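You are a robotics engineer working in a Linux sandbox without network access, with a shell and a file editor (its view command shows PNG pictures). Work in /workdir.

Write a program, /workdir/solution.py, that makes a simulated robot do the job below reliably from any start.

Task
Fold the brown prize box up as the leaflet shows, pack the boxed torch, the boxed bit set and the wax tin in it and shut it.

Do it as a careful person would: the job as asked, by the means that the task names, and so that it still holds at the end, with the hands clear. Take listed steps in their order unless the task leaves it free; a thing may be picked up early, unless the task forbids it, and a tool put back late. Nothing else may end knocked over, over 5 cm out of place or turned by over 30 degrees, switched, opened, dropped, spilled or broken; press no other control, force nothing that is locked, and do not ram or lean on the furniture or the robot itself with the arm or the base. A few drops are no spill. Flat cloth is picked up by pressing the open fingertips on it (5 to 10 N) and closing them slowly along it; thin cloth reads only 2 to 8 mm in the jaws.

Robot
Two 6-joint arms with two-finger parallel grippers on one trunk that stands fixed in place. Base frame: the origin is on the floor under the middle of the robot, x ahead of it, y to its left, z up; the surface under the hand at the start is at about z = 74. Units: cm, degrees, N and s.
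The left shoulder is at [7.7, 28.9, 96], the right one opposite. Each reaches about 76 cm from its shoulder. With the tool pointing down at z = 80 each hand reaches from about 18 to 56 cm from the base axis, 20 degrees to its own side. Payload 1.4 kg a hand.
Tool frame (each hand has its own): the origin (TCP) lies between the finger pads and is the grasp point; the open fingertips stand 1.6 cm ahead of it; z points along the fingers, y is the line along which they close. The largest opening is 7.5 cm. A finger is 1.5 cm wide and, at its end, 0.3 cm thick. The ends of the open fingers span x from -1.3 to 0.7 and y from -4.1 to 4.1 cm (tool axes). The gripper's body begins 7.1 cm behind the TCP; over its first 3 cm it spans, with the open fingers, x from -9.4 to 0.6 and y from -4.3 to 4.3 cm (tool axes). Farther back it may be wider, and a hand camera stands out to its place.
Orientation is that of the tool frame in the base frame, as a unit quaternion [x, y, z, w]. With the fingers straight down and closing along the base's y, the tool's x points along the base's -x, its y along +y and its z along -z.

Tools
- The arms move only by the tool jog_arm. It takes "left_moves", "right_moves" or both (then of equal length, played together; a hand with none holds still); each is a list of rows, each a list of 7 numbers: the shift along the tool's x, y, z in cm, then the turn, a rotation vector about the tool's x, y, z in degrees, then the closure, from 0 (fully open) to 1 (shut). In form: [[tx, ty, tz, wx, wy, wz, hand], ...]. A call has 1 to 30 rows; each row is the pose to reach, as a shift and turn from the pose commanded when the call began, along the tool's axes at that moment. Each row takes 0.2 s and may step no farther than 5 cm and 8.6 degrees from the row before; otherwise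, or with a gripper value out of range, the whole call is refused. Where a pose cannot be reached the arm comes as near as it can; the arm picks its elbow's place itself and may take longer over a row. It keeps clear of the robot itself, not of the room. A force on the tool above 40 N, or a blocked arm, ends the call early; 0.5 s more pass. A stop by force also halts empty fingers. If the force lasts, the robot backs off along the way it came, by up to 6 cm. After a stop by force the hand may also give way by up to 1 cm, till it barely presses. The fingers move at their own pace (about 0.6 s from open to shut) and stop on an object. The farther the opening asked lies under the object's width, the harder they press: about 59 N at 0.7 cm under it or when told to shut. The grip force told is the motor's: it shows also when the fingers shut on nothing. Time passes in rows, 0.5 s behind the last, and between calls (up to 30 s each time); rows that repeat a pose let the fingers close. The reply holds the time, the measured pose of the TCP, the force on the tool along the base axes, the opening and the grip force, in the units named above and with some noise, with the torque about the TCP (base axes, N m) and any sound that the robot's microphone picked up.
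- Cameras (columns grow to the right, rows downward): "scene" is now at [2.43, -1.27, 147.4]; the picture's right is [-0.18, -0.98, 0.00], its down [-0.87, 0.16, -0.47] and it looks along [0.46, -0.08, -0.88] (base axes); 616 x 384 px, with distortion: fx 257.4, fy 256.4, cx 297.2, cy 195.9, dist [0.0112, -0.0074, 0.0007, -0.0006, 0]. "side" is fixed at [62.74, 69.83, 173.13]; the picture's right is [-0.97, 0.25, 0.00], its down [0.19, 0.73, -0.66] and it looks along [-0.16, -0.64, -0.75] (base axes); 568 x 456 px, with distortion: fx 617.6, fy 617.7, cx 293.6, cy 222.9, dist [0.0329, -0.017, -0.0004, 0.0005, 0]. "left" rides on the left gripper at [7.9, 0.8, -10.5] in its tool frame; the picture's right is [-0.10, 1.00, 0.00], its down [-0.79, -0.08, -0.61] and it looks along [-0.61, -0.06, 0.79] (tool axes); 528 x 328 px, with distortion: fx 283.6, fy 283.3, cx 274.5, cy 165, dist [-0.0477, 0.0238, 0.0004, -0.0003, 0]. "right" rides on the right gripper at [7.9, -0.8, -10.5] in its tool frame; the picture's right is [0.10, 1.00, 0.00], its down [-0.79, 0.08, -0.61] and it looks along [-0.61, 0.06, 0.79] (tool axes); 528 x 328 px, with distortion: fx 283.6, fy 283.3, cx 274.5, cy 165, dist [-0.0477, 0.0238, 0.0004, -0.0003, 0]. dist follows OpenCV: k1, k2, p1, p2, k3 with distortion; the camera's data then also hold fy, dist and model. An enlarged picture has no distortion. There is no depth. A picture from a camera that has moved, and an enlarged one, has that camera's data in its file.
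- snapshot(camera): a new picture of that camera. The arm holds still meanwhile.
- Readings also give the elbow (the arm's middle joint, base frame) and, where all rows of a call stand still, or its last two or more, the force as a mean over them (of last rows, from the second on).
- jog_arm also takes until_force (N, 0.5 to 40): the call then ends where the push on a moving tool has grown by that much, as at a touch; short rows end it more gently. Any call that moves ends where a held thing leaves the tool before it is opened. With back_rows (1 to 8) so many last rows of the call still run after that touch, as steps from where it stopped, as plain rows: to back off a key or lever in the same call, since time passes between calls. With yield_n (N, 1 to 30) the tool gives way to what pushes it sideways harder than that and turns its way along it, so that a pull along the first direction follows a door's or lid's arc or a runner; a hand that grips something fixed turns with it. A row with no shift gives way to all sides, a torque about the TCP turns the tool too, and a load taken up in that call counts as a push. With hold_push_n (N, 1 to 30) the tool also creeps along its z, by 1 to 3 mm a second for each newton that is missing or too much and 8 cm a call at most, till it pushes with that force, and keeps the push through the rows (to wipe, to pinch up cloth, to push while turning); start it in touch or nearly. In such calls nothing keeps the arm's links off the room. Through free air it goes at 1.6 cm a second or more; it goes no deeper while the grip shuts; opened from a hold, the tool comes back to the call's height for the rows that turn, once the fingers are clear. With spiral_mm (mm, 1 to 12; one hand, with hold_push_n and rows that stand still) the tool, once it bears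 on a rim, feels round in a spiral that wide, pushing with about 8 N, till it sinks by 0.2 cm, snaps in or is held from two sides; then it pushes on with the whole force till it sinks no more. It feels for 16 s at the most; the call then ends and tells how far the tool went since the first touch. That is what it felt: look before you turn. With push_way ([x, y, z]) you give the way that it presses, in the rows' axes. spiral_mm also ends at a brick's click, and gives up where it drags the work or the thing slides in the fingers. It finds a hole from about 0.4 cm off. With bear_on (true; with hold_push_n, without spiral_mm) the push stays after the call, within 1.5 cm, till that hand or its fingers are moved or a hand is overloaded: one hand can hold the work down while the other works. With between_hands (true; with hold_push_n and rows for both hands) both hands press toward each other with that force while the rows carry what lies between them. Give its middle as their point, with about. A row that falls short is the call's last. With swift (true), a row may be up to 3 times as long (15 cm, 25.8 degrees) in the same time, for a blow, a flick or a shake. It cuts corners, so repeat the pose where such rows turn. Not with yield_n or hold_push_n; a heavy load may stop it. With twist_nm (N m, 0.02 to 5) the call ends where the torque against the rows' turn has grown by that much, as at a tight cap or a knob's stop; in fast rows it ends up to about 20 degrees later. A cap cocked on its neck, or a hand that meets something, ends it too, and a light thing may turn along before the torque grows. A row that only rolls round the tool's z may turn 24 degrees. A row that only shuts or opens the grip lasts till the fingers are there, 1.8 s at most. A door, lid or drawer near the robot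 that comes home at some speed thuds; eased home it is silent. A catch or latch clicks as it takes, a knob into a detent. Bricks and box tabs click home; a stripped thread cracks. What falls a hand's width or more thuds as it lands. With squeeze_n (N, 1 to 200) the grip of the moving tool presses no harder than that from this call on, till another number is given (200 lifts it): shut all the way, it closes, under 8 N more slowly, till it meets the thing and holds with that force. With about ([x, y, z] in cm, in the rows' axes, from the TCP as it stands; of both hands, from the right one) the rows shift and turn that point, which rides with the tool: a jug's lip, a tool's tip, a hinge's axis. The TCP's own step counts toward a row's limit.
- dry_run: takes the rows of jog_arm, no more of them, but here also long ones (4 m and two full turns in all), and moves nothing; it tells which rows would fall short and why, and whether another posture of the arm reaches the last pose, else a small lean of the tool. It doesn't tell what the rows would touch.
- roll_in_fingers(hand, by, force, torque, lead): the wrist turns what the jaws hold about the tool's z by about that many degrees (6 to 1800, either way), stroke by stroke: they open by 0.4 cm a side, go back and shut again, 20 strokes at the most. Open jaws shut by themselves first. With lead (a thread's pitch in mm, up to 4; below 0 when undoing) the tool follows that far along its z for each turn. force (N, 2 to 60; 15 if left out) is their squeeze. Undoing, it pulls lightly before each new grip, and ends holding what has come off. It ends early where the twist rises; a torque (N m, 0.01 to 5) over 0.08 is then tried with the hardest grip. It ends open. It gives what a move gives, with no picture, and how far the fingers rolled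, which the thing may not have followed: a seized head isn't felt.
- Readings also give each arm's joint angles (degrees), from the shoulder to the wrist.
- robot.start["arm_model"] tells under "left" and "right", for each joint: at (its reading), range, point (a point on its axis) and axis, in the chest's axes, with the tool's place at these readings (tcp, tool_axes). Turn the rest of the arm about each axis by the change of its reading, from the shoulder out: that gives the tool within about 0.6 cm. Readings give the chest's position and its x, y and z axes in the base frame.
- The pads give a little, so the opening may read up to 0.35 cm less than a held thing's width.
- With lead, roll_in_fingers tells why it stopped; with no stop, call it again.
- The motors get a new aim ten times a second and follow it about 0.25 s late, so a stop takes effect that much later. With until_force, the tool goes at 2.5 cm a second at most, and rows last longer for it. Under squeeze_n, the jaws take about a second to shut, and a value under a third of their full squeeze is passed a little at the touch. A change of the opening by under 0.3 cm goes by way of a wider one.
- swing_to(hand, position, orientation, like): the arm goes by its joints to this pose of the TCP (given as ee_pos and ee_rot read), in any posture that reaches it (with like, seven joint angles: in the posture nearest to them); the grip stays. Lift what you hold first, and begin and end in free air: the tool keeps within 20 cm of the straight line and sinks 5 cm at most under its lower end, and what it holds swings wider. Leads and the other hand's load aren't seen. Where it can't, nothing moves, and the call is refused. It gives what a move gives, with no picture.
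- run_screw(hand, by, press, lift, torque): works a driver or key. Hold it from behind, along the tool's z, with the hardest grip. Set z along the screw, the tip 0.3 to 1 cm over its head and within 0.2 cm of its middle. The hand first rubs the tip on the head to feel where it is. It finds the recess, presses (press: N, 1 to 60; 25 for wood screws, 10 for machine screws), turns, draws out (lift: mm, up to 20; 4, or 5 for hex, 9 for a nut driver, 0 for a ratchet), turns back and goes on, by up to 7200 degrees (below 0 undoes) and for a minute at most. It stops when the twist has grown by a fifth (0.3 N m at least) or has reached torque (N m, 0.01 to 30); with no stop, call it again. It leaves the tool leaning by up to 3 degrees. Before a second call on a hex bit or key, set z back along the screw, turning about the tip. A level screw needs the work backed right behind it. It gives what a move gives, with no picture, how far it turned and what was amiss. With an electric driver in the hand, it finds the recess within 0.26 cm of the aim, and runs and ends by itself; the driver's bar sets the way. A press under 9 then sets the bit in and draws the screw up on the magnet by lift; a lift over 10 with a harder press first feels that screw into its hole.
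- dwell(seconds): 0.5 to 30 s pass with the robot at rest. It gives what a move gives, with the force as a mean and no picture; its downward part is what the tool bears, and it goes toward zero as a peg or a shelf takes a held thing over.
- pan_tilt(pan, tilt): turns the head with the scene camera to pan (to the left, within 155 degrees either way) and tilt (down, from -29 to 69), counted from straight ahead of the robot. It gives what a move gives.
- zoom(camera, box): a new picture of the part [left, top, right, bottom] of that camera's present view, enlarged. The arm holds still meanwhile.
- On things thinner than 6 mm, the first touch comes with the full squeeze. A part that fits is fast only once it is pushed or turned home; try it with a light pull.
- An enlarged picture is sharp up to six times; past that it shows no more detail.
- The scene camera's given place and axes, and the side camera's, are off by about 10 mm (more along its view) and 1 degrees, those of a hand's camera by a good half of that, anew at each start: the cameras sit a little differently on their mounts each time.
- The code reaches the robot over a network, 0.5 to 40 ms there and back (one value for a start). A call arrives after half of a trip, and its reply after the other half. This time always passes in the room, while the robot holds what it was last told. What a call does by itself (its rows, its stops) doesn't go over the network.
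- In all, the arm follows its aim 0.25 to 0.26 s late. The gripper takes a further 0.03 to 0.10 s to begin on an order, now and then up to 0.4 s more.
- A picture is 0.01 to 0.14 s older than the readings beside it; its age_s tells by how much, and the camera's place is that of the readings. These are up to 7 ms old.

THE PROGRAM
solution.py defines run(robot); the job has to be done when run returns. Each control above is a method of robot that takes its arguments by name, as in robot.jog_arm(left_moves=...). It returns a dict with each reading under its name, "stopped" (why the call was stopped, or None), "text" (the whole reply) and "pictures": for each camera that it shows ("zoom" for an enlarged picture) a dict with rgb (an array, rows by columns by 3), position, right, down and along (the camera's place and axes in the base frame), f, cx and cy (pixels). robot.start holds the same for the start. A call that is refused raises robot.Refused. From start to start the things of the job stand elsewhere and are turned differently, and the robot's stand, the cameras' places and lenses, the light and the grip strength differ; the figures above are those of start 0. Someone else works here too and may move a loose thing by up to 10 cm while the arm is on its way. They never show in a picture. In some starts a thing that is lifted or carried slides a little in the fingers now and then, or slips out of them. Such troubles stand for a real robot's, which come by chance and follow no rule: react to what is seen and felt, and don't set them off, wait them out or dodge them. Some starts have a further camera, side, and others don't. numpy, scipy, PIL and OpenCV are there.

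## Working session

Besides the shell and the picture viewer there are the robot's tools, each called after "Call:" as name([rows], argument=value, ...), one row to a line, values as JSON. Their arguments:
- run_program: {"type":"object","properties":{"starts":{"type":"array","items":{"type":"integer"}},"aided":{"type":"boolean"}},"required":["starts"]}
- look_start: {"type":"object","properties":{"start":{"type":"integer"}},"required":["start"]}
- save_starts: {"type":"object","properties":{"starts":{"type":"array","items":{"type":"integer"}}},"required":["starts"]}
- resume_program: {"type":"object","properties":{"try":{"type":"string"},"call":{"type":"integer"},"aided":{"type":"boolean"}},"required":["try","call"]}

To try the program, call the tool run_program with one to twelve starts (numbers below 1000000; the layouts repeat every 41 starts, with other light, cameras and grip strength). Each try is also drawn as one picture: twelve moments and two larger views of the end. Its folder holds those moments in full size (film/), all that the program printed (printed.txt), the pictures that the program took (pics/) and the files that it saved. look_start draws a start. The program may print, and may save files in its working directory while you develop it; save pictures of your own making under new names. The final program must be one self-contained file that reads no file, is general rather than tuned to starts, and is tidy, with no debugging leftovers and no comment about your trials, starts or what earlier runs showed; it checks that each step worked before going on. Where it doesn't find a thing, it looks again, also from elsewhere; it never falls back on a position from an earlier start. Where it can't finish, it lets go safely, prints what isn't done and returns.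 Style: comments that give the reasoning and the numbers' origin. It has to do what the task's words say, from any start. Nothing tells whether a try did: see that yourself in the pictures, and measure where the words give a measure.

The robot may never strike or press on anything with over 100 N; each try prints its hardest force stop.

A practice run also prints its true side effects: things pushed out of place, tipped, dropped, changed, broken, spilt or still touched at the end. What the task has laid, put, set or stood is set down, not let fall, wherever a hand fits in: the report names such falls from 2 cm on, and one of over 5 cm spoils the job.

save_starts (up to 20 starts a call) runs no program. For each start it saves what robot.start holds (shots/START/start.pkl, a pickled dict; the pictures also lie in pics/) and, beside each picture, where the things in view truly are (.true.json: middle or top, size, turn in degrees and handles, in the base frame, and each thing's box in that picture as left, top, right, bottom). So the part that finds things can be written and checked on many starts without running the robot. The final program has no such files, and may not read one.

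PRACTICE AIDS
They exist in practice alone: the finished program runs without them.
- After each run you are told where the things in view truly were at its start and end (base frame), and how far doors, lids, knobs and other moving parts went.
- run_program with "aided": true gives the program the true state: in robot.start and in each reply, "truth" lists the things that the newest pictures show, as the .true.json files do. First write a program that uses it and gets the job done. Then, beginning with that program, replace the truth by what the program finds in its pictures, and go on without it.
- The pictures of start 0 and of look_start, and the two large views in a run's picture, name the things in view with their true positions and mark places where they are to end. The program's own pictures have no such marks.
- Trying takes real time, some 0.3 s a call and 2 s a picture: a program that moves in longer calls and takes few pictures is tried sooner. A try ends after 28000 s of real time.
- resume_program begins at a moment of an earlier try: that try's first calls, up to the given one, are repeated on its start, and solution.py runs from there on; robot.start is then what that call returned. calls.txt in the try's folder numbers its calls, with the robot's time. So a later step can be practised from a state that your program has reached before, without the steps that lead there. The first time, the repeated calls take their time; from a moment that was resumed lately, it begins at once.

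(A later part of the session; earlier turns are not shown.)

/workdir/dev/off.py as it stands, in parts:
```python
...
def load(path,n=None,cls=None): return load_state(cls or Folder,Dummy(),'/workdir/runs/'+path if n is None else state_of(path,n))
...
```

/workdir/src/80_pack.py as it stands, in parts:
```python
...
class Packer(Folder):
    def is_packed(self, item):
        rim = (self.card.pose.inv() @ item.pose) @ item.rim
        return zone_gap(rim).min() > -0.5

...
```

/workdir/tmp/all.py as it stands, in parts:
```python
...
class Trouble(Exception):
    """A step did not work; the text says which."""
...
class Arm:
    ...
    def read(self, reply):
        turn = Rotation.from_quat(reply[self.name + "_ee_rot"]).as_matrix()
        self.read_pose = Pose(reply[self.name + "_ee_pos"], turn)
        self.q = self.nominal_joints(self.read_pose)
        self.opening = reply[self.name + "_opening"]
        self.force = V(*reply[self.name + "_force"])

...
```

```bash
cd /workdir; cat src/70_fold.py src/80_pack.py
```

```text
# ------------------------------------------------------------------ folding
# A crease springs back to 0.59 of the angle that it was held at, so flaps that must stand by
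# themselves are folded well past upright.

SET_TIME = 5                    # a fold goes on setting for about this many seconds

# Rolling a chain of panels over with a fingertip. Each step gives the angle of the first crease,
# that of the further ones together, the hand's rock, its opening, and the force (inward, upward)
# that a crease's 14 N cm asks for there. At first the finger also pushes along the card, so
# that friction carries the edge up. The jaws open to keep the front wall upright from outside
# while the inner wall goes down.
FRONT_ROLL = [(0, 0, -40, 0, 3.3, 1), (15, 0, -40, 0, 3, 0.5), (30, 0, -40, 0, 2.3, 0.2), (50, 0, -36, 0, 2, 0.7),
              (70, 0, -30, 0, 2, 0.3), (92, 0, -25, 0, 3, -0.5), (92, 48, -22, 2, 4.3, -2.6),
              (92, 70, -18, 4, 3, -4.5), (91, 90, -12, 4, 1.5, -5.6), (90, 120, -6, 2.8, 1, -5.5),
              (90, 150, 0, 2, 0.5, -3.2), (90, 175, 0, 1.1, 0, -1)]
BACK_ROLL = [(0, 0, -40, 0, 2.5, 0.5), (30, 0, -40, 0, 2, 0), (45, 0, -40, 0, 1.5, 0), (60, 6, -36, 0, 1, 0),
             (75, 10, -30, 0, 1, 0), (90, 14, -25, 0, 1, 0), (92, 24, -22, 0, 1.2, -0.5)]
LID_ROLL = [(92, 40, -18, 0, 1, -1), (92, 55, -14, 0, 1, -1), (91, 70, -10, 0, 1, -1), (90, 80, -10, 0, 1, -1),
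            (90, 90, -10, 0, 1, -2)]


class Astride:
    """A hand whose jaws close across a crease. Its inner finger is the one toward the parent
    panel, and `rock` leans the hand that way, which raises the outer finger."""

    def __init__(self, crease, along, facing, tilt):
        self.frame, self.axes = crease @ Pose((0, along, 0)), tool(facing, tilt, 90)
        self.inside = 0         # how far from the crease the inner finger stands

    def pose(self, inner, rock, width):
        return lifted(self.frame @ Pose(inner, RY(rock)) @ Pose((-width / 2, 0, 0), self.axes))

    def standing(self, rock, width, load=1.0, asked=None, share=0.0):
        """The stop with the inner finger on the parent panel; `share` of the load is on the outer one."""
        pose = self.pose((self.inside, 0, CARD / 2 - SINK), rock, width)
        return stop(pose, width if asked is None else asked, V(0, 0, -load * pinch_force(rock)),
                    self.frame @ V(self.inside - share * width, 0, 0))

    def sweep(self, first, last):
        """Stops that take the outer fingertip round the crease, so that it need not slide on the flap."""
        radius, stops = min(2.0, self.inside * sin(33)), []
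        for angle in np.linspace(first, last, int((last - first) / 25) + 2):
            x, _, z = V(self.inside, 0, CARD / 2) - RY(angle) @ V(-radius, 0, -CARD / 2)
            stops.append(self.standing(atan2(-z, x), np.hypot(x, z)))
        return stops


def pinch_force(rock):
    """What keeps the standing finger from slipping; a leaning hand has less need and less strength."""
    return np.interp(rock, (12, 30), (24, 19))


def ways_astride(crease, places, tilts):
    for hand, along, facing, tilt in product(HANDS, places, (-90, 90), tilts):
        yield hand, Astride(crease, along, facing, tilt), abs(tilt) / 50 + abs(along - places[0]) / 60


def free_edge(card, first, last):
    """The outer corner of the last panel's free edge, seen from the first panel's crease,
    and that panel's slope."""
    frame = card.crease[first].inv() @ card.frame[last]
    return frame @ V(-PANELS[last].length, 0, -CARD / 2), (atan2(frame.R[0, 2], frame.R[0, 0]) + 45) % 360 - 45


def touching(card, name, spot, R, force=0.0, gap=0.0):
    """The stop at which shut fingers with these axes, their tips at `spot` of a panel, just
    meet its outer face or its edge."""
    frame, panel = card.frame[name], PANELS[name]
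    tip = Pose(frame @ spot, R)
    local = (frame.inv() @ tip) @ finger_edges(0)
    over = ((local[:, :2] > panel.low[:2]) & (local[:, :2] < panel.high[:2])).all(1)
    return stop(tip.shifted(-frame.R[:, 2] * (local[over, 2].max() + CARD / 2 + gap)), 0, force * frame.R[:, 2])


class Folder(Planner):
    def stand_astride(self, first, last, inside, rock):
        """Choose a hand for a pinch and bring it over the crease."""
        strokes = []
        for hand, way, cost in ways_astride(self.card.crease[first], (0, -2, 2), (0, -10, 10, -20, 20)):
            way.inside = inside
            stops = [up(way.standing(-3, 7.5), 6), way.standing(-3, 7.5), way.standing(rock, 5.5), way.standing(rock, 3),
                     up(way.standing(10, 7.5), 6)]
            strokes.append(Stroke(hand, stops, [self.card] * 5, cost, way))
        stroke = self.ranked(strokes, [first, last, PANELS[first].parent, "floor"], last, 1)[0]
        self.noted((stroke.score, stroke))
        self.travel({stroke.hand: stroke.stops[0]})
        return stroke.hand, stroke.detail

    def step_off(self, hand, way, rock):
        self.arms[hand].asked_opening = self.arms[hand].opening
        self.go(hand, way.standing(rock, 7.5, 0.4), way.standing(10, 7.5, 0), up(way.standing(10, 7.5), 6),
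                speed=6, squeeze_n=200)

    def lift_stroke(self, first, last, most=None):
        """Raise a low flap: the inner finger pins the card, the outer one is squeezed against
        the flap's cut edge, and rocking the hand carries that up by friction. Once the flap is
        steep enough to slide up the finger, it is folded on to `most`."""
        edge, angle = free_edge(self.card, first, last)
        rock = np.interp(angle, (0, 18), (24, 27))
        hand, way = self.stand_astride(first, last, min(7.05 + edge[0], 4), rock + 3)
        arm, at = self.arms[hand], way.standing
        width, narrow = way.inside - edge[0], way.inside + 0.2
        # Under 10 N the edge drops off the finger; over 16 N the standing finger slips.
        squeeze = 14 if angle < 8 else 12.5
        self.go(hand, up(at(-3.3, 7.5), 1.0))
        self.settle(hand, tolerance=0.2)
        self.go(hand, at(-3.3, 7.5, 0), at(-3.3, 7.5, 0.12, share=0.5), at(-3.3, width, 0.12, share=0.5),
                at(-3.3, width, share=0.4), speed=2)
        arm.asked_opening = narrow
        self.go(hand, *[at(-3.3, width - 0.3, 1, narrow, 0.4)] * 2, squeeze_n=squeeze)
        self.note('sq', hand, first, last)
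        self.go(hand, at(-1, arm.opening, 1, narrow), speed=1)
        for now in np.linspace(0, rock, 5)[1:]:
            # As the hand leans, its press helps to shut the jaws, so the motor must do less.
            self.go(hand, at(now, max(arm.opening - 0.2, narrow), 1, narrow), speed=1.5,
                    squeeze_n=squeeze - pinch_force(now) / 2 * sin(now - rock / 8))
            self.note(round(now), hand, first, last)
            if arm.opening < narrow + 0.6:
                break
        if most and angle > 15 and arm.opening < narrow + 1.7:
            arm.asked_opening = arm.opening
            way.inside -= 0.6           # the squeeze has drawn the standing finger toward the crease
            self.go(hand, *way.sweep(100, most), speed=2, squeeze_n=16)
            self.wait(SET_TIME)
        elif arm.opening > narrow + 0.6:
            self.wait(SET_TIME - 1)
        self.note('held', hand, first, last)
        self.step_off(hand, way, 16)

    def bend_stroke(self, name, most):
        """Fold a flap that already stands half way up on to `most`."""
        edge, angle = free_edge(self.card, name, name)
        hand, way = self.stand_astride(name, name, min(6.8 + edge[0], 4.2), 29)
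        self.go(hand, up(way.standing(3, 7.5), 1.0), way.standing(3, 7.5, 0), way.standing(3, 7.5, 0),
                way.standing(6, 7.5), speed=8)
        self.go(hand, *way.sweep(min(angle, 60), most), speed=2.5)
        self.wait(SET_TIME)
        self.note('held', hand, name)
        self.step_off(hand, way, 12)

    def raise_flap(self, name, most, enough):
        for _ in range(8):
            if self.card.angles[name] > enough:
                return
            if self.card.angles[name] < 42:
                self.lift_stroke(name, name, most)
            else:
                self.bend_stroke(name, most)
                most, enough = min(most + 8, 178), enough - 3
            self.observe(name)
        raise Trouble("the %s does not stay up" % name)

    def ear_strokes(self, name, most):
        cards = [self.card.bent({name: angle}) for angle in np.linspace(self.card.angles[name], most, 9)]
        spot = V(-3.2, -0.3 * np.sign(self.card.frame[name].R[2, 1]), 0)
        strokes = []
        for hand in HANDS:
            for R, cost in self.attitudes(hand, cards[0].frame[name] @ spot):
                beside = touching(cards[0], name, spot, R, gap=0.9)
                sweep = [touching(card, name, spot, R, force=1) for card in cards[1:]]
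                stops = [up(beside, 5), beside, *sweep, up(sweep[-1], 5)]
                # The farther the tips must stand off, the more the finger bears on the ear's top edge.
                standoff = max(np.linalg.norm(place[0].p - card.frame[name] @ spot) for place, card in zip(stops[1:], cards))
                if min(place[0].p[2] for place in stops) > TABLE + 0.9:
                    strokes.append(Stroke(hand, stops, [cards[0], *cards, cards[-1]], cost + standoff / 10))
        return self.ranked(strokes, [name], name)

    def ear_stroke(self, name, most):
        stroke, hold = self.begin_pinned(self.ear_strokes(name, most))
        self.go(stroke.hand, *stroke.stops[1:-1], speed=7)
        self.wait(SET_TIME - 1)
        self.note('held', stroke.hand, name)
        self.peek()
        self.go(stroke.hand, stroke.stops[-1])
        self.unpin(hold)

    def roll_strokes(self, chain, steps, overlaps, shared=None):
        """Ways to take a chain of panels through these steps. The fingertip reaches `overlaps` cm
        past the free edge, which rests on the finger's back until the card is steeper than that."""
        first, *further = chain
        begun, bent = self.card.angles[first], sum(self.card.angles[name] for name in further)
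        skipped = sum(step[0] < begun + 5 for step in steps[1:])
        steps, overlaps = steps[:1] + steps[1 + skipped:], overlaps[:1] + overlaps[1 + skipped:]
        cards, tips = [], []
        for (angle, bend, rock, *_), overlap in zip(steps, overlaps):
            cards.append(self.card.bent({first: max(angle, begun), **dict.fromkeys(further, max(bend, bent) / len(further))}))
            edge, slope = free_edge(cards[-1], first, chain[-1])
            slope = max(slope, 101 + rock)          # the finger tapers by 11 degrees
            tips.append(edge + RY(slope) @ V(overlap, 0, 0) - V(0.2 * max(sin(slope), 0), 0, 0))
        strokes = []
        for hand, way, cost in ways_astride(self.card.crease[first], (0, -3, 3), range(-40, 41, 10)):
            stops = [stop(way.pose(tip, rock, width), width, way.frame.R @ V(inward, 0, upward))
                     for tip, (_, _, rock, width, inward, upward) in zip(tips, steps)]
            beside = stop(way.pose(tips[0] - V(1.2 + overlaps[0] / 2, 0, 0), steps[0][2], 0), 0)
            strokes.append(Stroke(hand, [up(beside, 5), beside, *stops, up(stops[-1], 5)],
                                  [self.card] * 2 + cards + cards[-1:], cost / 2, way, shared and shared - skipped + 2))
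        return self.ranked(strokes, [*chain, "lid flap"], first)

    def front_stroke(self):
        chain = "front wall", "wall top", "inner wall"
        edge, _ = free_edge(self.card, chain[0], chain[-1])
        overlap = np.clip((edge[2] - 0.45) / sin(61), 0.8, 1.6)      # the tip must stay off the table
        stroke, hold = self.begin_pinned(self.roll_strokes(chain, FRONT_ROLL, [overlap] * len(FRONT_ROLL)))
        hand, last = stroke.hand, stroke.stops[-2][0]
        self.go(hand, stroke.stops[1])
        self.settle(hand)
        for k in range(2, len(stroke.stops) - 1, 2):
            self.go(hand, *stroke.stops[k:k + 2], speed=3)
            self.peek()
        self.go(hand, stop(last, 0), stop(last, 0))
        self.peek()
        self.go(hand, stop(last, 2.5), stop(last, 2.5), up(stop(last, 2.5), 5))
        self.unpin(hold)

    def lid_lift(self):
        """Lift the lid by its flap, so that it springs back to lie clear of the table."""
        begun = V(self.card.angles["back wall"], self.card.angles["lid"])
        cards = [self.card.bent({"back wall": a, "lid": b, "lid flap": 90}) for a, b in np.linspace(begun, (38, 12), 4)]
        strokes = []
        for hand, along, facing, tilt in product(HANDS, (0, -3, 3), (-90, 90), range(-30, 31, 15)):
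            grip = Pose((-1.2, along, 0), RY(-90) @ tool(facing, tilt, 90))
            stops = [stop(card.frame["lid flap"] @ grip, 3.5) for card in cards]
            away = stop(stops[-1][0] @ Pose((0, 0, -5)), 3.5)
            strokes.append(Stroke(hand, [up(stops[0], 5), *stops, away], [cards[0], *cards, cards[-1]],
                                  abs(tilt) / 100 + abs(along) / 60))
        stroke, hold = self.begin_pinned(self.ranked(strokes, ["lid", "lid flap"], "lid flap"))
        hand, poses = stroke.hand, [place[0] for place in stroke.stops[1:-1]]
        self.go(hand, stroke.stops[1], stroke.stops[1], *[stop(poses[0], 0)] * 3, *poses[1:], speed=7)
        self.wait(SET_TIME - 1)
        self.peek()
        self.go(hand, poses[2], stop(poses[2], 3.5), poses[2] @ Pose((0, 0, -6)))
        self.unpin(hold)

    def back_stroke(self):
        stroke, hold = self.begin_pinned(self.roll_strokes(("back wall", "lid"), BACK_ROLL, [2.5] * len(BACK_ROLL)))
        self.go(stroke.hand, *stroke.stops[1:-1], speed=8)
        self.wait(SET_TIME - 1)
        self.peek()
        self.go(stroke.hand, *stroke.stops[-3:-7:-1])          # ease the lid back to where it stands by itself
        self.card = stroke.cards[-5]
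        self.go(stroke.hand, self.arms[stroke.hand].target.shifted(self.card.pose.R @ V(0, -5, 0)))
        self.unpin(hold)

    def shut_stroke(self, spots):
        # The fingertip creeps toward the lid's front as it goes down, which draws the back wall upright.
        overlaps = [3.0] * len(BACK_ROLL) + [*np.linspace(3.0, 1.5, len(LID_ROLL))]
        strokes = self.roll_strokes(("back wall", "lid"), BACK_ROLL + LID_ROLL, overlaps, len(BACK_ROLL))
        stroke, hold = self.begin_pinned(strokes, spots)
        hand, last = stroke.hand, stroke.stops[-2][0]
        self.go(hand, *stroke.stops[1:stroke.shared], speed=8)
        self.card = stroke.cards[stroke.shared - 1]
        self.unpin(hold)
        self.rest(hold.hand)
        for place in stroke.stops[stroke.shared:-1]:
            self.go(hand, place, speed=5)
            self.peek()
        self.go(hand, stop(last, 0, V(0, 0, -12)))
        self.wait(SET_TIME)
        self.peek()
        self.go(hand, last, stroke.stops[-1])

    def drag(self, goal):
        """Slide the box to a new pose under a fingertip of each hand."""
        cards = [Card(self.card.pose.toward(goal, share), self.card.angles) for share in (0, 0.1, 0.5, 1)]
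        _, left, right = self.best_pair(self.holds("left", cards, FLOOR_SPOTS[1::2], 7),
                                        self.holds("right", cards, V((0, -19, CARD), (4, -15, CARD)), 7))
        if left is None:
            raise Trouble("the hands have no room to move the box")
        self.travel({hold.hand: hold.stops[0] for hold in (left, right)})
        self.pin(left, right)
        self.run({hold.hand: self.line(hold.hand, hold.stops[2:-1], 6) for hold in (left, right)})
        self.card = cards[-1]
        self.unpin(left, right)


# ------------------------------------------------------------------ packing

# The part of the floor that the lid's wings and flap leave free, and a grid over it.
ZONE = V(-7.3, -6.7), V(7.3, 5.3)
ZONE_GRID = np.array([(x, y, 1.0) for x in np.linspace(-5.6, 5.6, 17) for y in np.linspace(-5, 3.6, 14)])
CARRY = 5.8             # clears the walls, which are 4.4 cm high


def zone_gap(points):
    return np.minimum(points[..., :2] - ZONE[0], ZONE[1] - points[..., :2]).min(-1)


def item_grip(item, turn, tilt, rock):
    """The fingertips' pose in an item's frame: astride its middle, 0.6 cm above its underside."""
    R = RZ(turn) @ RX(rock) @ tool(0, tilt)
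    x, y, _ = R @ V(0.4, 0, 0.8)          # from the middle of the pads' contact to the tips
    return lifted(Pose((x, y, 0.6 - item.size[2] / 2 + item.size[1] / 2 * abs(sin(rock))), R))


class Packer(Folder):
    def is_packed(self, item):
        rim = (self.card.pose.inv() @ item.pose) @ item.rim
        return zone_gap(rim).min() > -0.5

    def places_for(self, item):
        """Poses on the box's floor that leave room for the items still outside."""
        others = [thing for thing in self.items if thing is not item]
        inside = [thing.at(self.card.pose.inv() @ thing.pose) for thing in others if self.is_packed(thing)]
        waiting = [thing.radius + 0.2 for thing in others if not self.is_packed(thing)]
        free = np.min([zone_gap(ZONE_GRID)] + [thing.distance(ZONE_GRID) for thing in inside], 0)
        places = []
        for spot, yaw in product(ZONE_GRID[free > item.size[1] / 2], range(0, 360, 15)):
            laid = item.at(Pose((*spot[:2], CARD + item.size[2] / 2), RZ(yaw)))
            if zone_gap(laid.pose @ item.rim).min() < 0 or any(
                    min(thing.distance(laid.pose @ item.rim).min(), laid.distance(thing.pose @ thing.rim).min()) < 0.9
                    for thing in inside):
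                continue
            spots = [ZONE_GRID[np.minimum(free, laid.distance(ZONE_GRID) - 0.5) > radius] for radius in waiting]
            if all(map(len, spots)) and (len(spots) < 2 or cdist(*spots).max() > sum(waiting)):
                places.append(self.card.pose @ laid.pose)
        return places

    def carry_stroke(self, item, places):
        wide, picks = item.size[1] + 2.2, []
        for hand, turn, tilt, rock in product(HANDS, range(0, 360, 30 if item.round else 180),
                                              (0, -15, 15, -30, 30, 42), (0, -12, 12)):
            down = stop(item.pose @ item_grip(item, turn, tilt, rock), wide)
            picks.append(Stroke(hand, [up(down, CARRY), down], [self.card] * 2, abs(tilt) / 100 + abs(rock) / 40, (turn, tilt)))
        picks = self.ranked(picks, [item.name], item.name, 16)
        chance, strokes = np.random.default_rng(0), []
        for pick, _ in product(picks[:24], range(60)):
            place, rock = places[chance.integers(len(places))], chance.choice((0, 0, -10, 10))
            first = stop(item.pose @ item_grip(item, *pick.detail, 0), 0)
            last = stop(place @ item_grip(item, *pick.detail, rock), item.size[1] + 0.8)
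            # The hand turns the way round that its roll joint allows.
            change = np.subtract(*(self.arms[pick.hand].joints_for(end[0]) for end in (last, first)))
            turn = change[0] - change[5] + wrap(place.yaw - item.pose.yaw - change[0] + change[5])
            way = [up(stop(Pose(first[0].p + share * (last[0].p - first[0].p), RZ(share * turn) @ first[0].R), item.size[1]),
                      CARRY) for share in (0.25, 0.5, 0.75)]
            strokes.append(Stroke(pick.hand, [*pick.stops, *way, up(last, CARRY), last], [self.card] * 7,
                                  pick.cost + abs(rock) / 40, (place, first)))
        return self.ranked(strokes, [item.name, "floor"], "place for the " + item.name, 1)[0]

    def pack_stroke(self, item):
        stroke = self.carry_stroke(item, self.places_for(item))
        self.noted((stroke.score, stroke))
        hand, arm = stroke.hand, self.arms[stroke.hand]
        above, down, *way, over, last = stroke.stops
        self.travel({hand: above})
        self.peek(cam=hand)
        self.go(hand, down, down, speed=8)
        self.go(hand, *[stop(down[0], 0)] * 4, squeeze_n=30)
        print('grip', arm.opening)
        self.go(hand, up(stroke.detail[1], CARRY), *[place[0] for place in way], over[0], speed=14)
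        self.peek(cam=hand)
        self.go(hand, last[0].shifted(V(0, 0, -0.2)), speed=6)
        arm.asked_opening = arm.opening
        self.go(hand, last, last, last, over, squeeze_n=200)
```

```bash
cd /workdir; cat dev/harness.py dev/feas.py dev/mock0.py dev/off.py dev/x.py mont.py; ls runs; ls start0 start0/pics; ls tmp | head -80
```

```text
# ================================================================== development harness
import pickle, glob, os, traceback, time as _time
np.set_printoptions(precision=2, suppress=True, linewidth=170)
class Spy:
    def __init__(s, robot):
        s._r=robot; s.start=robot.start; s.Refused=robot.Refused; s.n=0; s.t=robot.start.get('time',0); s.truth={}; s.fresh=[]; s.note(robot.start)
    def note(s,r):
        s.t=r.get('time',s.t); s.last=r
        if r.get('truth'):
            s.fresh=r['truth']
            for t in r['truth']: s.truth[t['name']]=t
    def __getattr__(s,name):
        f=getattr(s._r,name)
        def call(**k):
            r=f(**k); s.n+=1; s.note(r)
            if name in('jog_arm','dwell','swing_to'):
                for l in r['text'].split('\n'):
                    if not l.startswith(('time','left_','right_','chest','head pan','left joints allow','right joints allow','stops so far')): print(f'  >>[{s.n}]',l[:150])
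            return r
        return call
def short(n): return ''.join(w[0] for w in n[16:].split()).upper()
def angles(spy):
    return ' '.join(f"{short(t['name'])}={t['now']:.0f}" for t in sorted(spy.fresh,key=lambda t:t['name']) if 'now' in t and abs(t['now'])>0.5 and t['name'].startswith('brown'))+' '+' '.join(f"box{t['centre']} {t['yaw']} {t['tilt']}" for t in spy.fresh if t['name']=='brown prize box')
def enc(o):
    if isinstance(o,View): return ('__obj__','View',enc({k:(v if k!='rgb' else v.shape) for k,v in vars(o).items() if k in('rgb','pose','focal','centre','dist','cast')}))
    if type(o).__module__==Pose.__module__ and hasattr(o,'__dict__'): return ('__obj__',type(o).__name__,enc(vars(o)))
    if isinstance(o,dict): return {k:enc(v) for k,v in o.items()}
    if isinstance(o,list): return [enc(v) for v in o]
    if type(o) is tuple: return tuple(enc(v) for v in o)
    if isinstance(o,np.ndarray): return o.copy()
    return o
def dec(o):
    if type(o) is tuple and len(o)==3 and isinstance(o[0],str) and o[0]=='__obj__':
        x=object.__new__(globals()[o[1]]); x.__dict__.update(dec(o[2]))
        if o[1]=='View' and type(x.rgb) is tuple: x.rgb=np.zeros(x.rgb,np.uint8)
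        return x
    if isinstance(o,dict): return {k:dec(v) for k,v in o.items()}
    if isinstance(o,list): return [dec(v) for v in o]
    if type(o) is tuple: return tuple(dec(v) for v in o)
    return o
STATES={}
def keep(job):
    r=job.robot; STATES[r.n]=dict(n=r.n,t=r.t,truth=dict(r.truth),key=[*job.arms['left'].read_pose.p,*job.arms['right'].read_pose.p],state=enc({k:v for k,v in vars(job).items() if k not in('robot','shots')}))
def mark(job,name):
    keep(job); print(f'== {name}: call {job.robot.n} t {job.robot.t}')
def load_state(cls,robot,d):
    if isinstance(d,str): d=pickle.load(open(d,'rb'))
    job=object.__new__(cls); job.__dict__.update(dec(d['state'])); job.robot=robot; robot.n=d['n']; robot.truth={**d['truth'],**robot.truth}
    if 'mock' in vars(robot._r):
        for h,a in job.arms.items(): robot._r.put(h,a.commanded.p,a.commanded.R)
    return job
def state_of(run,n):
    return pickle.load(open(glob.glob(f'/workdir/runs/{run:03d}_*/states.pkl')[0],'rb'))[n]
def resume(cls,robot):
    """find the logged state that matches robot.start"""
    if 'mock' in vars(robot._r): return load_state(cls,robot,state_of(*robot._r.at))
    key=V(*robot.start['left_ee_pos'],*robot.start['right_ee_pos'])
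    for f in sorted(glob.glob('/workdir/runs/*/index.pkl'))[::-1]:
        hits=[n for n,t,k in pickle.load(open(f,'rb')) if abs(t-robot.start['time'])<0.06 and abs(key-k).max()<0.15]
        if hits:
            print('resumed',f.split('/')[-2],hits[-1]); return load_state(cls,robot,pickle.load(open(f.replace('index','states'),'rb'))[hits[-1]])
    raise Exception('no state')
def run(robot):
    robot=Spy(robot); t0=_time.time()
    try: script(robot)
    finally:
        pickle.dump(STATES,open('states.pkl','wb')); pickle.dump([(n,d['t'],d['key']) for n,d in STATES.items()],open('index.pkl','wb'))
        print(f'end call {robot.n} t {robot.t} cpu {_time.process_time():.0f}')
def peek(job,tag,at=(0,0,2),w=40,cam='side'):
    if cam in HANDS: job.hand_view(cam)
    elif cam in job.lenses:
        L=job.lenses[cam]; P=job.card.pose@V(*at); c=L.project(P); size=V(*L.rgb.shape[1::-1]); h=size/size[0]*w/2*L.focal[0]/(L.pose.inv()@P)[2]
        c=np.clip(c,h,size-h); job.robot.zoom(camera=cam,box=[float(v) for v in (*(c-h),*(c+h))])
    B=job.card.pose.inv(); keep(job)
    print(f'[{job.robot.n}]',tag,*[f"{h[0]}{(B@a.tip).p.round(1)}e{(B.R@(a.tip.p-a.target.p)).round(1)}o{a.opening:.1f}F{(B.R@a.felt).round().astype(int)}" for h,a in job.arms.items() if abs(a.aim-a.parked).max()>3 and a.push[2]>-15],brief(true_card(job.robot.truth.values()),job.card))
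def true_box(job):
    t=job.robot.truth['brown prize box']; return on_table(*t['centre'][:2],t['yaw']-180)
def now(job,n): return job.robot.truth['brown prize box '+n]['now']
TN=lambda n:'brown prize box '+n.replace('near','right').replace('far','left').replace('wing','lid wing')
def true_card(things,old=None):
    T={t['name']:t for t in things}; ang=dict(old.angles) if old else {}
    ang.update({n:T[TN(n)]['now'] for n in PANELS if TN(n) in T})
    c=Card(Pose(),ang); src=[];dst=[]
    for n,p in PANELS.items():
        k='brown prize box' if n=='floor' else TN(n)
        if k in T and (n in('floor','near side','far side','front wall','back wall') or TN(p.parent) in T and n in('lid','near front ear','far front ear','near back ear','far back ear')): src.append((c.frame[n]@((p.low+p.high)/2))[:2]); dst.append(T[k]['centre'][:2])
    src=np.array(src);dst=np.array(dst); a=src-src.mean(0);b=dst-dst.mean(0)
    yaw=atan2((a[:,0]*b[:,1]-a[:,1]*b[:,0]).sum(),(a*b).sum()); p=dst.mean(0)-RZ(yaw)[:2,:2]@src.mean(0)
    return Card(on_table(*p,yaw),ang)
def brief(c,old=None): return f"({c.pose.p[0]:.1f},{c.pose.p[1]:.1f},{c.pose.yaw:.1f}) "+' '.join(f"{''.join(w[0] for w in n.split()) if 'wing' not in n else n[0]+'W'}={a:.0f}" for n,a in c.angles.items() if abs(a-(old.angles[n] if old else 0))>1.5)
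VIEWS=[]
class Logged:
    def take(s,r):
        super().take(r); keep(s)
    @property
    def mock(s): return 'mock' in vars(s.robot._r)
    def log_view(s,v,cam):
        if not s.mock:
            keep(s); pickle.dump(dict(n=s.robot.n,cam=cam,rgb=v.rgb,focal=v.focal,centre=v.centre,dist=v.dist,p=v.pose.p,R=v.pose.R,fresh=s.robot.fresh),open(f'view_{s.robot.n:04d}.pkl','wb'))
        return v
    def head_view(s,*a,**k): return s.log_view(super().head_view(*a,**k),'scene')
    def hand_view(s,h): return s.log_view(super().hand_view(h),h)
    def peek(s,at=(0,0,3),w=36,cam='side'):
        if not s.mock: peek(s,'',at,w,cam)
    def note(s,tag,hand,*names):
        a=s.arms[hand]; print(f"{tag}:"+','.join(f"{s.robot.truth[TN(n)]['now']:.0f}" if TN(n) in s.robot.truth else '' for n in dict.fromkeys(names))+f"/{a.opening:.1f}",end=' ')
    def noted(s,best):
        B=s.card.pose.inv(); print('<%.2f'%best[0],*[f"{k.hand[0]}{(B@k.stops[1][0].p)[:2].round().astype(int)}z{(-10*B.R@k.stops[1][0].R[:,2])[:2].round().astype(int)}" for k in best[1:]],end='> ')
class Aided(Logged):
    def observe(s,*names):
        if s.mock:
            s.rest(*HANDS); s.card=s.card.bent({n:min(s.card.angles[n]+30,88) for n in names}); return
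        for h,a in s.arms.items():
            if abs(a.aim-a.parked).max()>3 and getattr(s,'hand_pics',0): s.hand_view(h); break
        s.rest(*HANDS); s.head_view(s.card.corners); old=s.card
        c=true_card(s.robot.fresh,s.card); s.card=Card(s.fix@c.pose,c.angles); true_items(s); print(f'[{s.robot.n}]',brief(s.card,old)); keep(s)
def true_items(job):
    for it in job.items:
        t=job.robot.truth.get(it.name)
        if t: it.pose=job.fix@Pose(t['centre'],RZ(t['yaw']))
def upgrade(job):
    job.card=Card(job.box); job.backdrop=job.box@Pose((15.7,0,0)); job.fix=job.box@true_card(job.robot.truth.values()).pose.inv()
    job.items=[i.at(None) for i in ITEMS]; true_items(job)
    for a in job.arms.values(): a.push=np.zeros(6); a.parked=V(a.side*25,-20,112,70,0,0)
import sys;sys.path.insert(0,'/workdir/dev')
from off import *
import time
class Stop(Exception): pass
class J(Packer):
    def noted(s,b): s.best=b; raise Stop
j=load('010_start16/ck_cal.pkl',cls=J); upgrade(j)
for a in j.arms.values(): a.errors*=0
def score(f):
    try: f()
    except Stop: return '%s%3d'%(j.best[1].hand[0],round(j.best[0]*10))
    except Trouble as e: return '  --' if 'reach' in str(e) else '  xx'
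def steps(x,y,yaw,far=4):
    j.card=Card(on_table(x,y,yaw)); j.backdrop=j.card.pose@Pose((12.7+far,0,0)); out=[]
    for it,p in zip(j.items,((52,24,-20),(42,24,50),(33,24,0))): it.pose=Pose((p[0],p[1],74+it.size[2]/2),RZ(p[2]))
    def do(f,**ang):
        t=time.time(); out.append(score(f)); T.append(time.time()-t); j.card=j.card.bent({k.replace('_',' '):v for k,v in ang.items()})
    for s in SIDES: do(lambda:j.lift_stroke(s+' side',s+' side'),**{s+' side':77})
    for s in SIDES: do(lambda:j.ear_stroke(s+' front ear',135),**{s+' front ear':78})
    do(lambda:j.lift_stroke('wall top','inner wall'),wall_top=14,inner_wall=11)
    do(j.front_stroke,front_wall=90,wall_top=90,inner_wall=90,near_side=90,far_side=90,near_front_ear=90,far_front_ear=90)
    for s in SIDES: do(lambda:j.ear_stroke(s+' back ear',135),**{s+' back ear':78})
    for n in('near wing','far wing','lid flap'): do(lambda:j.lift_stroke(n,n),**{n:98})
    do(j.lid_lift,back_wall=17,lid=1); do(j.back_stroke,back_wall=52,lid=8)
    for it in j.items:
        do(lambda:j.pack_stroke(it))
        if out[-1][0]!=' ': it.pose=j.best[1].detail[0]
    spots=np.array([j.card.pose.inv()@(it.pose@V(0,0,it.size[2]/2)) for it in j.items if j.is_packed(it)] or [V(0,3,0.3)])
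    do(lambda:j.shut_stroke(spots))
    print('%3d %3d %3d '%(x,y,yaw),' '.join(out),flush=True)
if __name__=='__main__':
    print('               ns   fs  nfe  ffe  pre roll  nbe  fbe   nW   fW flap lift back  tor  bit  tin shut')
    for a in sys.argv[1:]:
        T=[]; steps(*map(float,a.split(',')))
    print(np.round(T,1))
import sys,pickle,json,glob,runpy,numpy as np,os
sys.path.insert(0,'/workdir/dev')
from kin import *
class Mock:
    class Refused(Exception): pass
    def __init__(s,n):
        s.start=pickle.load(open(f'/workdir/shots/{n}/start.pkl','rb')); T={}
        for f in glob.glob(f'/workdir/shots/{n}/pics/*.true.json'):
            for t in json.load(open(f))['things']: T[t['name']]=t
        s.start['truth']=list(T.values()); s.r=dict(s.start); s.mock=True; s.t=0;s.n=0
    def reply(s,**k): s.n+=1; return dict(s.r,time=s.t,**k)
    def put(s,h,p,R):
        q=ik(1 if h=='left' else -1,p,R); assert margin(q)>0,(h,p,q)
        s.r[h+'_ee_pos']=list(p); s.r[h+'_ee_rot']=list(Rot.from_matrix(R).as_quat())
    def swing_to(s,hand,position,orientation,**k): s.put(hand,V(*position),Rot.from_quat(orientation).as_matrix()); s.t+=2; return s.reply()
    def jog_arm(s,**k):
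        for h in('left','right'):
            rows=k.get(h+'_moves')
            if rows:
                p=V(*s.r[h+'_ee_pos']);R=Rot.from_quat(s.r[h+'_ee_rot']).as_matrix(); last=np.zeros(7); n=len(rows)
                for r in np.array(rows):
                    assert np.linalg.norm(r[:3]-last[:3])<=5 and np.linalg.norm(rotvec(from_rotvec(r[3:6]).T@from_rotvec(last[3:6])))<=8.6,(r,last)
                    s.put(h,p+R@r[:3],R@from_rotvec(r[3:6])); last=r
                s.r[h+'_opening']=7.5*(1-r[6])
        s.t+=0.5+0.2*n
        return s.reply()
    def zoom(s,camera,box): return s.reply(pictures={'zoom':s.start['pictures'][camera]})
    def __getattr__(s,n): return lambda **k:s.reply()
m=Mock(sys.argv[1]); m.at=tuple(map(int,sys.argv[2:4])); os.chdir('/workdir/tmp'); runpy.run_path('/workdir/solution.py')['run'](m); print('mock ok',m.t,m.n)
import sys,runpy,pickle,glob,json
src=''.join(open(f).read() for f in sorted(glob.glob('/workdir/src/*.py')))+open('/workdir/dev/harness.py').read()
exec(compile(src,'/workdir/tmp/all.py','exec')); open('/workdir/tmp/all.py','w').write(src)
class Dummy:
    def __init__(s): s._r=s; s.truth={}
def load(path,n=None,cls=None): return load_state(cls or Folder,Dummy(),'/workdir/runs/'+path if n is None else state_of(path,n))
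def trace(run,calls,hand):
    S=pickle.load(open(glob.glob(f'/workdir/runs/{run:03d}_*/states.pkl')[0],'rb'))
    for n in calls:
        if n not in S: continue
        j=load_state(Folder,Dummy(),S[n]); a=j.arms[hand]; B=j.card.pose.inv(); t=B@a.tip; g=B@a.target
        c=true_card(S[n]['truth'].values()); d=B@j.fix@c.pose
        print(n,'f-',t@V(0,-a.opening/2,0),'f+',t@V(0,a.opening/2,0),'err',t.p-g.p,to_rotvec(t.R@g.R.T).round(1),'o %.2f/%.2f'%(a.opening,a.asked_opening),'F',(B.R@a.felt).round(0),'box',d.p[:2])
from PIL import Image
def pic(f):
    d=json.load(open(f[:-4]+'.json')); d['rgb']=np.array(Image.open(f).convert('RGB')); return d
def save(ims,cols=2,scale=1,out='/workdir/tmp/m.png'):
    ims=[cv2.resize(i,None,fx=scale,fy=scale,interpolation=cv2.INTER_AREA) for i in ims]; h=max(i.shape[0] for i in ims); w=max(i.shape[1] for i in ims)
    M=np.zeros((h*((len(ims)-1)//cols+1),w*cols,3),np.uint8)
    for k,i in enumerate(ims): M[k//cols*h:k//cols*h+i.shape[0],k%cols*w:k%cols*w+i.shape[1]]=i if i.ndim==3 else i[...,None]
    cv2.imwrite(out,M[...,::-1])
def dots(im,uv,c):
    for u in uv:
        if abs(u).max()<3000: cv2.circle(im,(int(u[0]*8),int(u[1]*8)),8,c,-1,cv2.LINE_AA,3)
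class Job(Aided,Folder): pass
def script(robot):
    job=resume(Job,robot)
    job.bend_stroke('near side',(0,-4,4),131); job.observe('near side'); mark(job,'a')
    if robot.n>100: return
    job.raise_flap('far side',(0,-4,4),131,62); mark(job,'b')
    job.fold_ear('near front ear',135); mark(job,'c')
    job.fold_ear('far front ear',135); mark(job,'d')
import sys
from PIL import Image
def mont(files, out, cols=2, scale=1.0):
    ims=[Image.open(f).convert('RGB') for f in files]
    ims=[i.resize((int(i.width*scale),int(i.height*scale)),Image.LANCZOS) for i in ims]
    w=max(i.width for i in ims);h=max(i.height for i in ims)
    rows=(len(ims)+cols-1)//cols
    M=Image.new('RGB',(w*cols,h*rows))
    for k,i in enumerate(ims): M.paste(i,((k%cols)*w,(k//cols)*h))
    M.save(out)
if __name__=='__main__':
    mont(sys.argv[4:],sys.argv[1],int(sys.argv[2]),float(sys.argv[3]))
002_start0
003_start0
004_start0
005_start16
005_start2
005_start5
006_start2
007_start2
008_start16
009_start16
009_start2
009_start7
010_start16
011_start16
012_start16
013_start16
014_start16
015_start16
016_start16
017_start16
018_start16
019_start16
020_start16
021_start16
022_start16
023_start16
024_start16
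025_start16
026_start16
027_start16
028_start16
029_start16
030_start16
start0:
pics

start0/pics:
000_left.json
000_left.png
000_right.json
000_right.png
000_scene.json
000_scene.png
000_side.json
000_side.png
a.png
a1.py
a2.py
a3.py
a4.py
a5.py
a6.py
a7.py
a8.py
all.py
b.py
c.py
geo.py
index.pkl
k.py
lay.py
log.pkl
m.png
rect.png
states.pkl
views.pkl
```

```bash
cd /workdir; ls runs/002_start0 runs/002_start0/pics runs/003_start0/pics | head -60; ls shots/16/pics; python -c "
import json
d=json.load(open('shots/16/pics/000_scene.true.json'))
for t in d['things']: print(t)
" | cut -c1-330
```

```text
runs/002_start0:
calls.txt
film
film.png
pics
printed.txt
solution.py

runs/002_start0/pics:
000_left.json
000_left.png
000_right.json
000_right.png
000_scene.json
000_scene.png
000_side.json
000_side.png
001_zoom.json
001_zoom.png
002_zoom.json
002_zoom.png
003_zoom.json
003_zoom.png
004_zoom.json
004_zoom.png
005_zoom.json
005_zoom.png
006_zoom.json
006_zoom.png

runs/003_start0/pics:
000_left.json
000_left.png
000_right.json
000_right.png
000_scene.json
000_scene.png
000_side.json
000_side.png
005_zoom.json
005_zoom.png
009_zoom.json
009_zoom.png
012_zoom.json
012_zoom.png
015_zoom.json
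015_zoom.png
016_zoom.json
016_zoom.png
020_zoom.json
020_zoom.png
021_zoom.json
021_zoom.png
000_left.json
000_left.png
000_left.true.json
000_right.json
000_right.png
000_right.true.json
000_scene.json
000_scene.png
000_scene.true.json
000_side.json
000_side.png
000_side.true.json
{'name': 'brown prize box', 'centre': [40.1, -11.9, 74.1], 'size': [17.3, 15.3, 0.3], 'yaw': -177.0, 'tilt': 0, 'foot_top_z': [74.0, 74.3], 'box': [341, 187, 404, 254]}
{'name': 'boxed torch', 'centre': [54.6, 19.0, 75.3], 'size': [9.8, 3.2, 2.6], 'yaw': -179.0, 'tilt': 0, 'foot_top_z': [74.0, 76.6], 'box': [257, 138, 275, 173]}
{'name': 'brown prize box inside', 'top': [40.1, -12.1, 74.3], 'size': [14.6, 11.6], 'yaw': -177.0}
{'name': 'boxed bit set', 'centre': [30.2, 15.0, 75.0], 'size': [6.6, 4.2, 2.0], 'yaw': -155.0, 'tilt': 0, 'foot_top_z': [74.0, 76.0], 'box': [249, 222, 273, 253]}
{'name': 'wax tin', 'centre': [40.4, 21.6, 75.0], 'size': [4.7, 4.7, 2.0], 'yaw': 174.0, 'tilt': 0, 'foot_top_z': [74.0, 76.0], 'box': [235, 188, 255, 207]}
{'name': 'brown prize box right side', 'centre': [29.4, -12.4, 74.1], 'moves': 'turns', 'axis': [-0.04, 1.0, 0.0], 'pivot': [31.4, -12.3, 74.1], 'now': 0.0, 'shut_open': [90.0, 0.0], 'box': [342, 248, 405, 271]}
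{'name': 'brown prize box right front ear', 'centre': [29.0, -2.5, 74.1], 'handles': [[29.3, -0.5, 74.1]], 'moves': 'turns', 'axis': [1.0, 0.04, 0.0], 'pivot': [29.0, -5.1, 74.1], 'now': -0.0, 'shut_open': [90.0, 0.0], 'box': [320, 246, 343, 263]}
{'name': 'brown prize box right back ear', 'centre': [29.8, -22.0, 74.1], 'handles': [[30.3, -23.7, 74.1]], 'moves': 'turns', 'axis': [-1.0, -0.04, 0.0], 'pivot': [29.6, -19.7, 74.1], 'now': 0.0, 'shut_open': [90.0, 0.0], 'box': [404, 257, 425, 272]}
{'name': 'brown prize box front wall', 'centre': [39.7, -2.2, 74.1], 'moves': 'turns', 'axis': [1.0, 0.04, 0.0], 'pivot': [39.7, -4.3, 74.1], 'now': -0.0, 'shut_open': [90.0, 0.0], 'box': [324, 185, 345, 248]}
{'name': 'steel ball', 'centre': [37.3, 32.0, 75.9], 'size': [1.6, 1.6, 1.6], 'yaw': -90.0, 'tilt': 0, 'foot_top_z': [75.1, 76.7], 'box': [199, 198, 206, 203]}
{'name': 'brown prize box wall top', 'centre': [39.5, 0.2, 74.1], 'moves': 'turns', 'axis': [1.0, 0.04, 0.0], 'pivot': [39.6, -0.2, 74.1], 'now': 0.0, 'shut_open': [90.0, 0.0], 'box': [322, 186, 329, 244]}
{'name': 'brown prize box inner wall', 'centre': [39.4, 2.5, 74.1], 'handles': [[39.4, 3.7, 74.1]], 'moves': 'turns', 'axis': [1.0, 0.04, 0.0], 'pivot': [39.5, 0.5, 74.1], 'now': 0.0, 'shut_open': [90.0, 0.0], 'box': [306, 185, 327, 244]}
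{'name': 'steel ball', 'centre': [37.3, 36.0, 75.9], 'size': [1.6, 1.6, 1.6], 'yaw': -90.0, 'tilt': 0, 'foot_top_z': [75.1, 76.7], 'box': [184, 195, 191, 202]}
{'name': 'brown prize box back wall', 'centre': [40.5, -21.6, 74.1], 'moves': 'turns', 'axis': [-1.0, -0.04, 0.0], 'pivot': [40.4, -19.6, 74.1], 'now': -0.0, 'shut_open': [90.0, 0.0], 'box': [403, 209, 421, 237]}
{'name': 'teal cell', 'centre': [41.5, 33.8, 75.7], 'size': [6.5, 1.8, 1.8], 'yaw': -90.0, 'tilt': 11, 'foot_top_z': [74.6, 76.8], 'box': [192, 182, 214, 192]}
{'name': 'thumb nut', 'centre': [30.2, 39.5, 74.6], 'size': [2.5, 2.5, 1.3], 'yaw': -90.0, 'tilt': 0, 'foot_top_z': [74.0, 75.3], 'box': [161, 218, 172, 228]}
```

View /workdir/start0/pics/000_side.png

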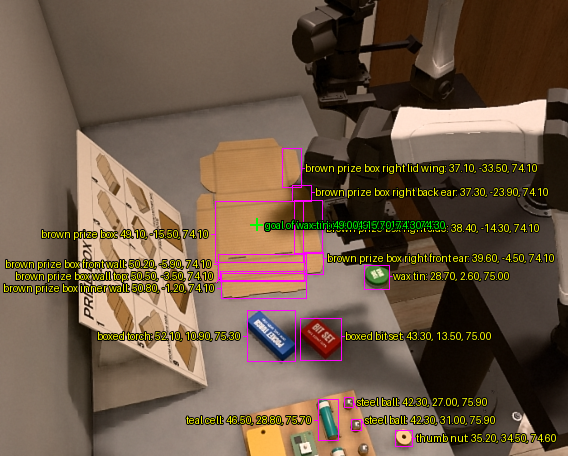

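```bash
cd /workdir; python mont.py tmp/m.png 2 1 runs/002_start0/pics/00[1-4]_zoom.png; cat runs/002_start0/calls.txt
```

```text
1 0.1 s zoom
2 0.1 s zoom
3 0.1 s zoom
4 0.2 s zoom
5 0.2 s zoom
6 0.3 s zoom
```

View /workdir/tmp/m.png

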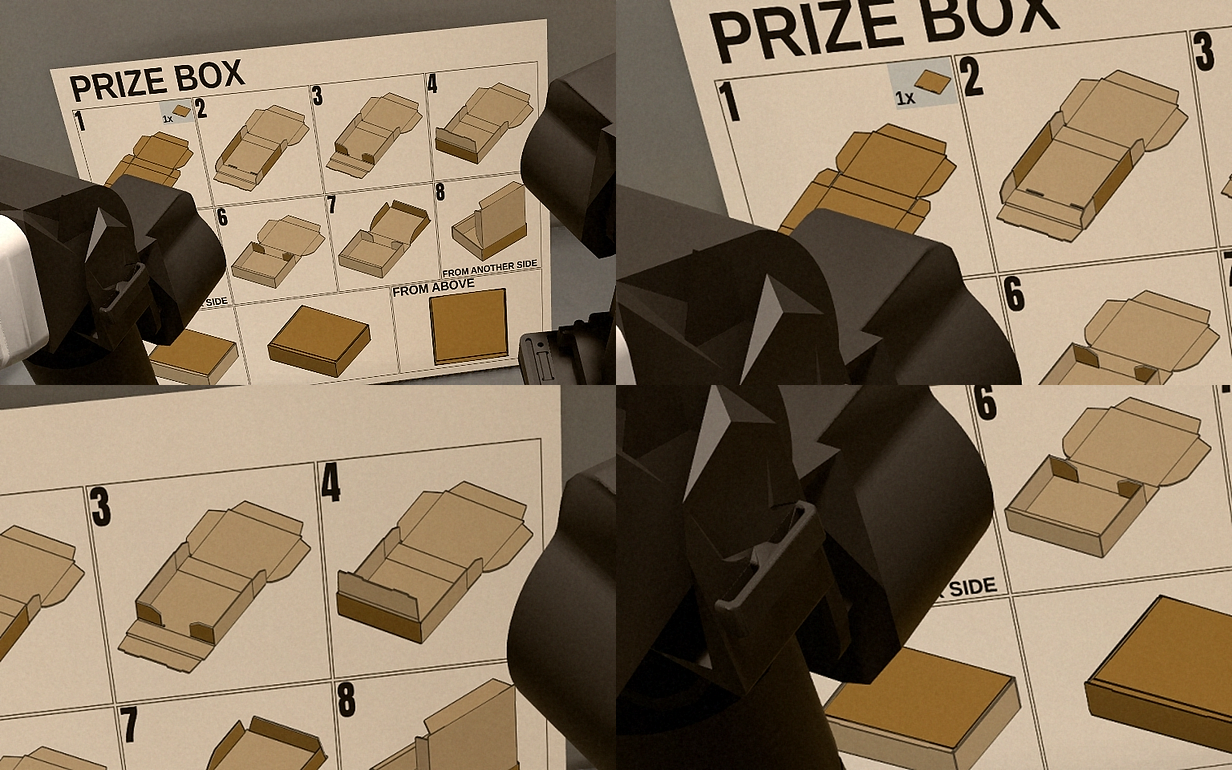

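```bash
cd /workdir; python - <<'E'
import re
s=open('src/80_pack.py').read()
s=s.replace("waiting = [thing.radius + 0.2 for thing in others if not self.is_packed(thing)]","waiting = [min(thing.radius, thing.size[0] / 2) + 0.2 for thing in others if not self.is_packed(thing)]")
s=s.replace("""                places.append(self.card.pose @ laid.pose)
        return places""","""                places.append(self.card.pose @ laid.pose)
        if not places:
            raise Trouble("there is no room in the box for the " + item.name)
        return places""")
open('src/80_pack.py','w').write(s)
E
time python dev/feas.py 39,-12,4 36,-4,0
```

```text
               ns   fs  nfe  ffe  pre roll  nbe  fbe   nW   fW flap lift back  tor  bit  tin shut
 39 -12   4  r 10 r 10 l  7 l  6 r 10 l  9 r  7 r  8 r 10 r 10 r 10   xx r  3 l -2 l  8 l  0 r  9
 36  -4   0  r 10 r 10 l  7 l  3 l 10 l  9 r  8 r  4 r 10 r 10 r 10   xx r  3 l -4 l 10 l  8 r  9
[0.  0.  3.5 4.4 0.  1.1 4.2 4.3 0.  0.  0.  0.8 3.5 0.8 1.2 2.5 1.9]
real	0m48.714s
user	0m44.515s
sys	0m4.069s
```

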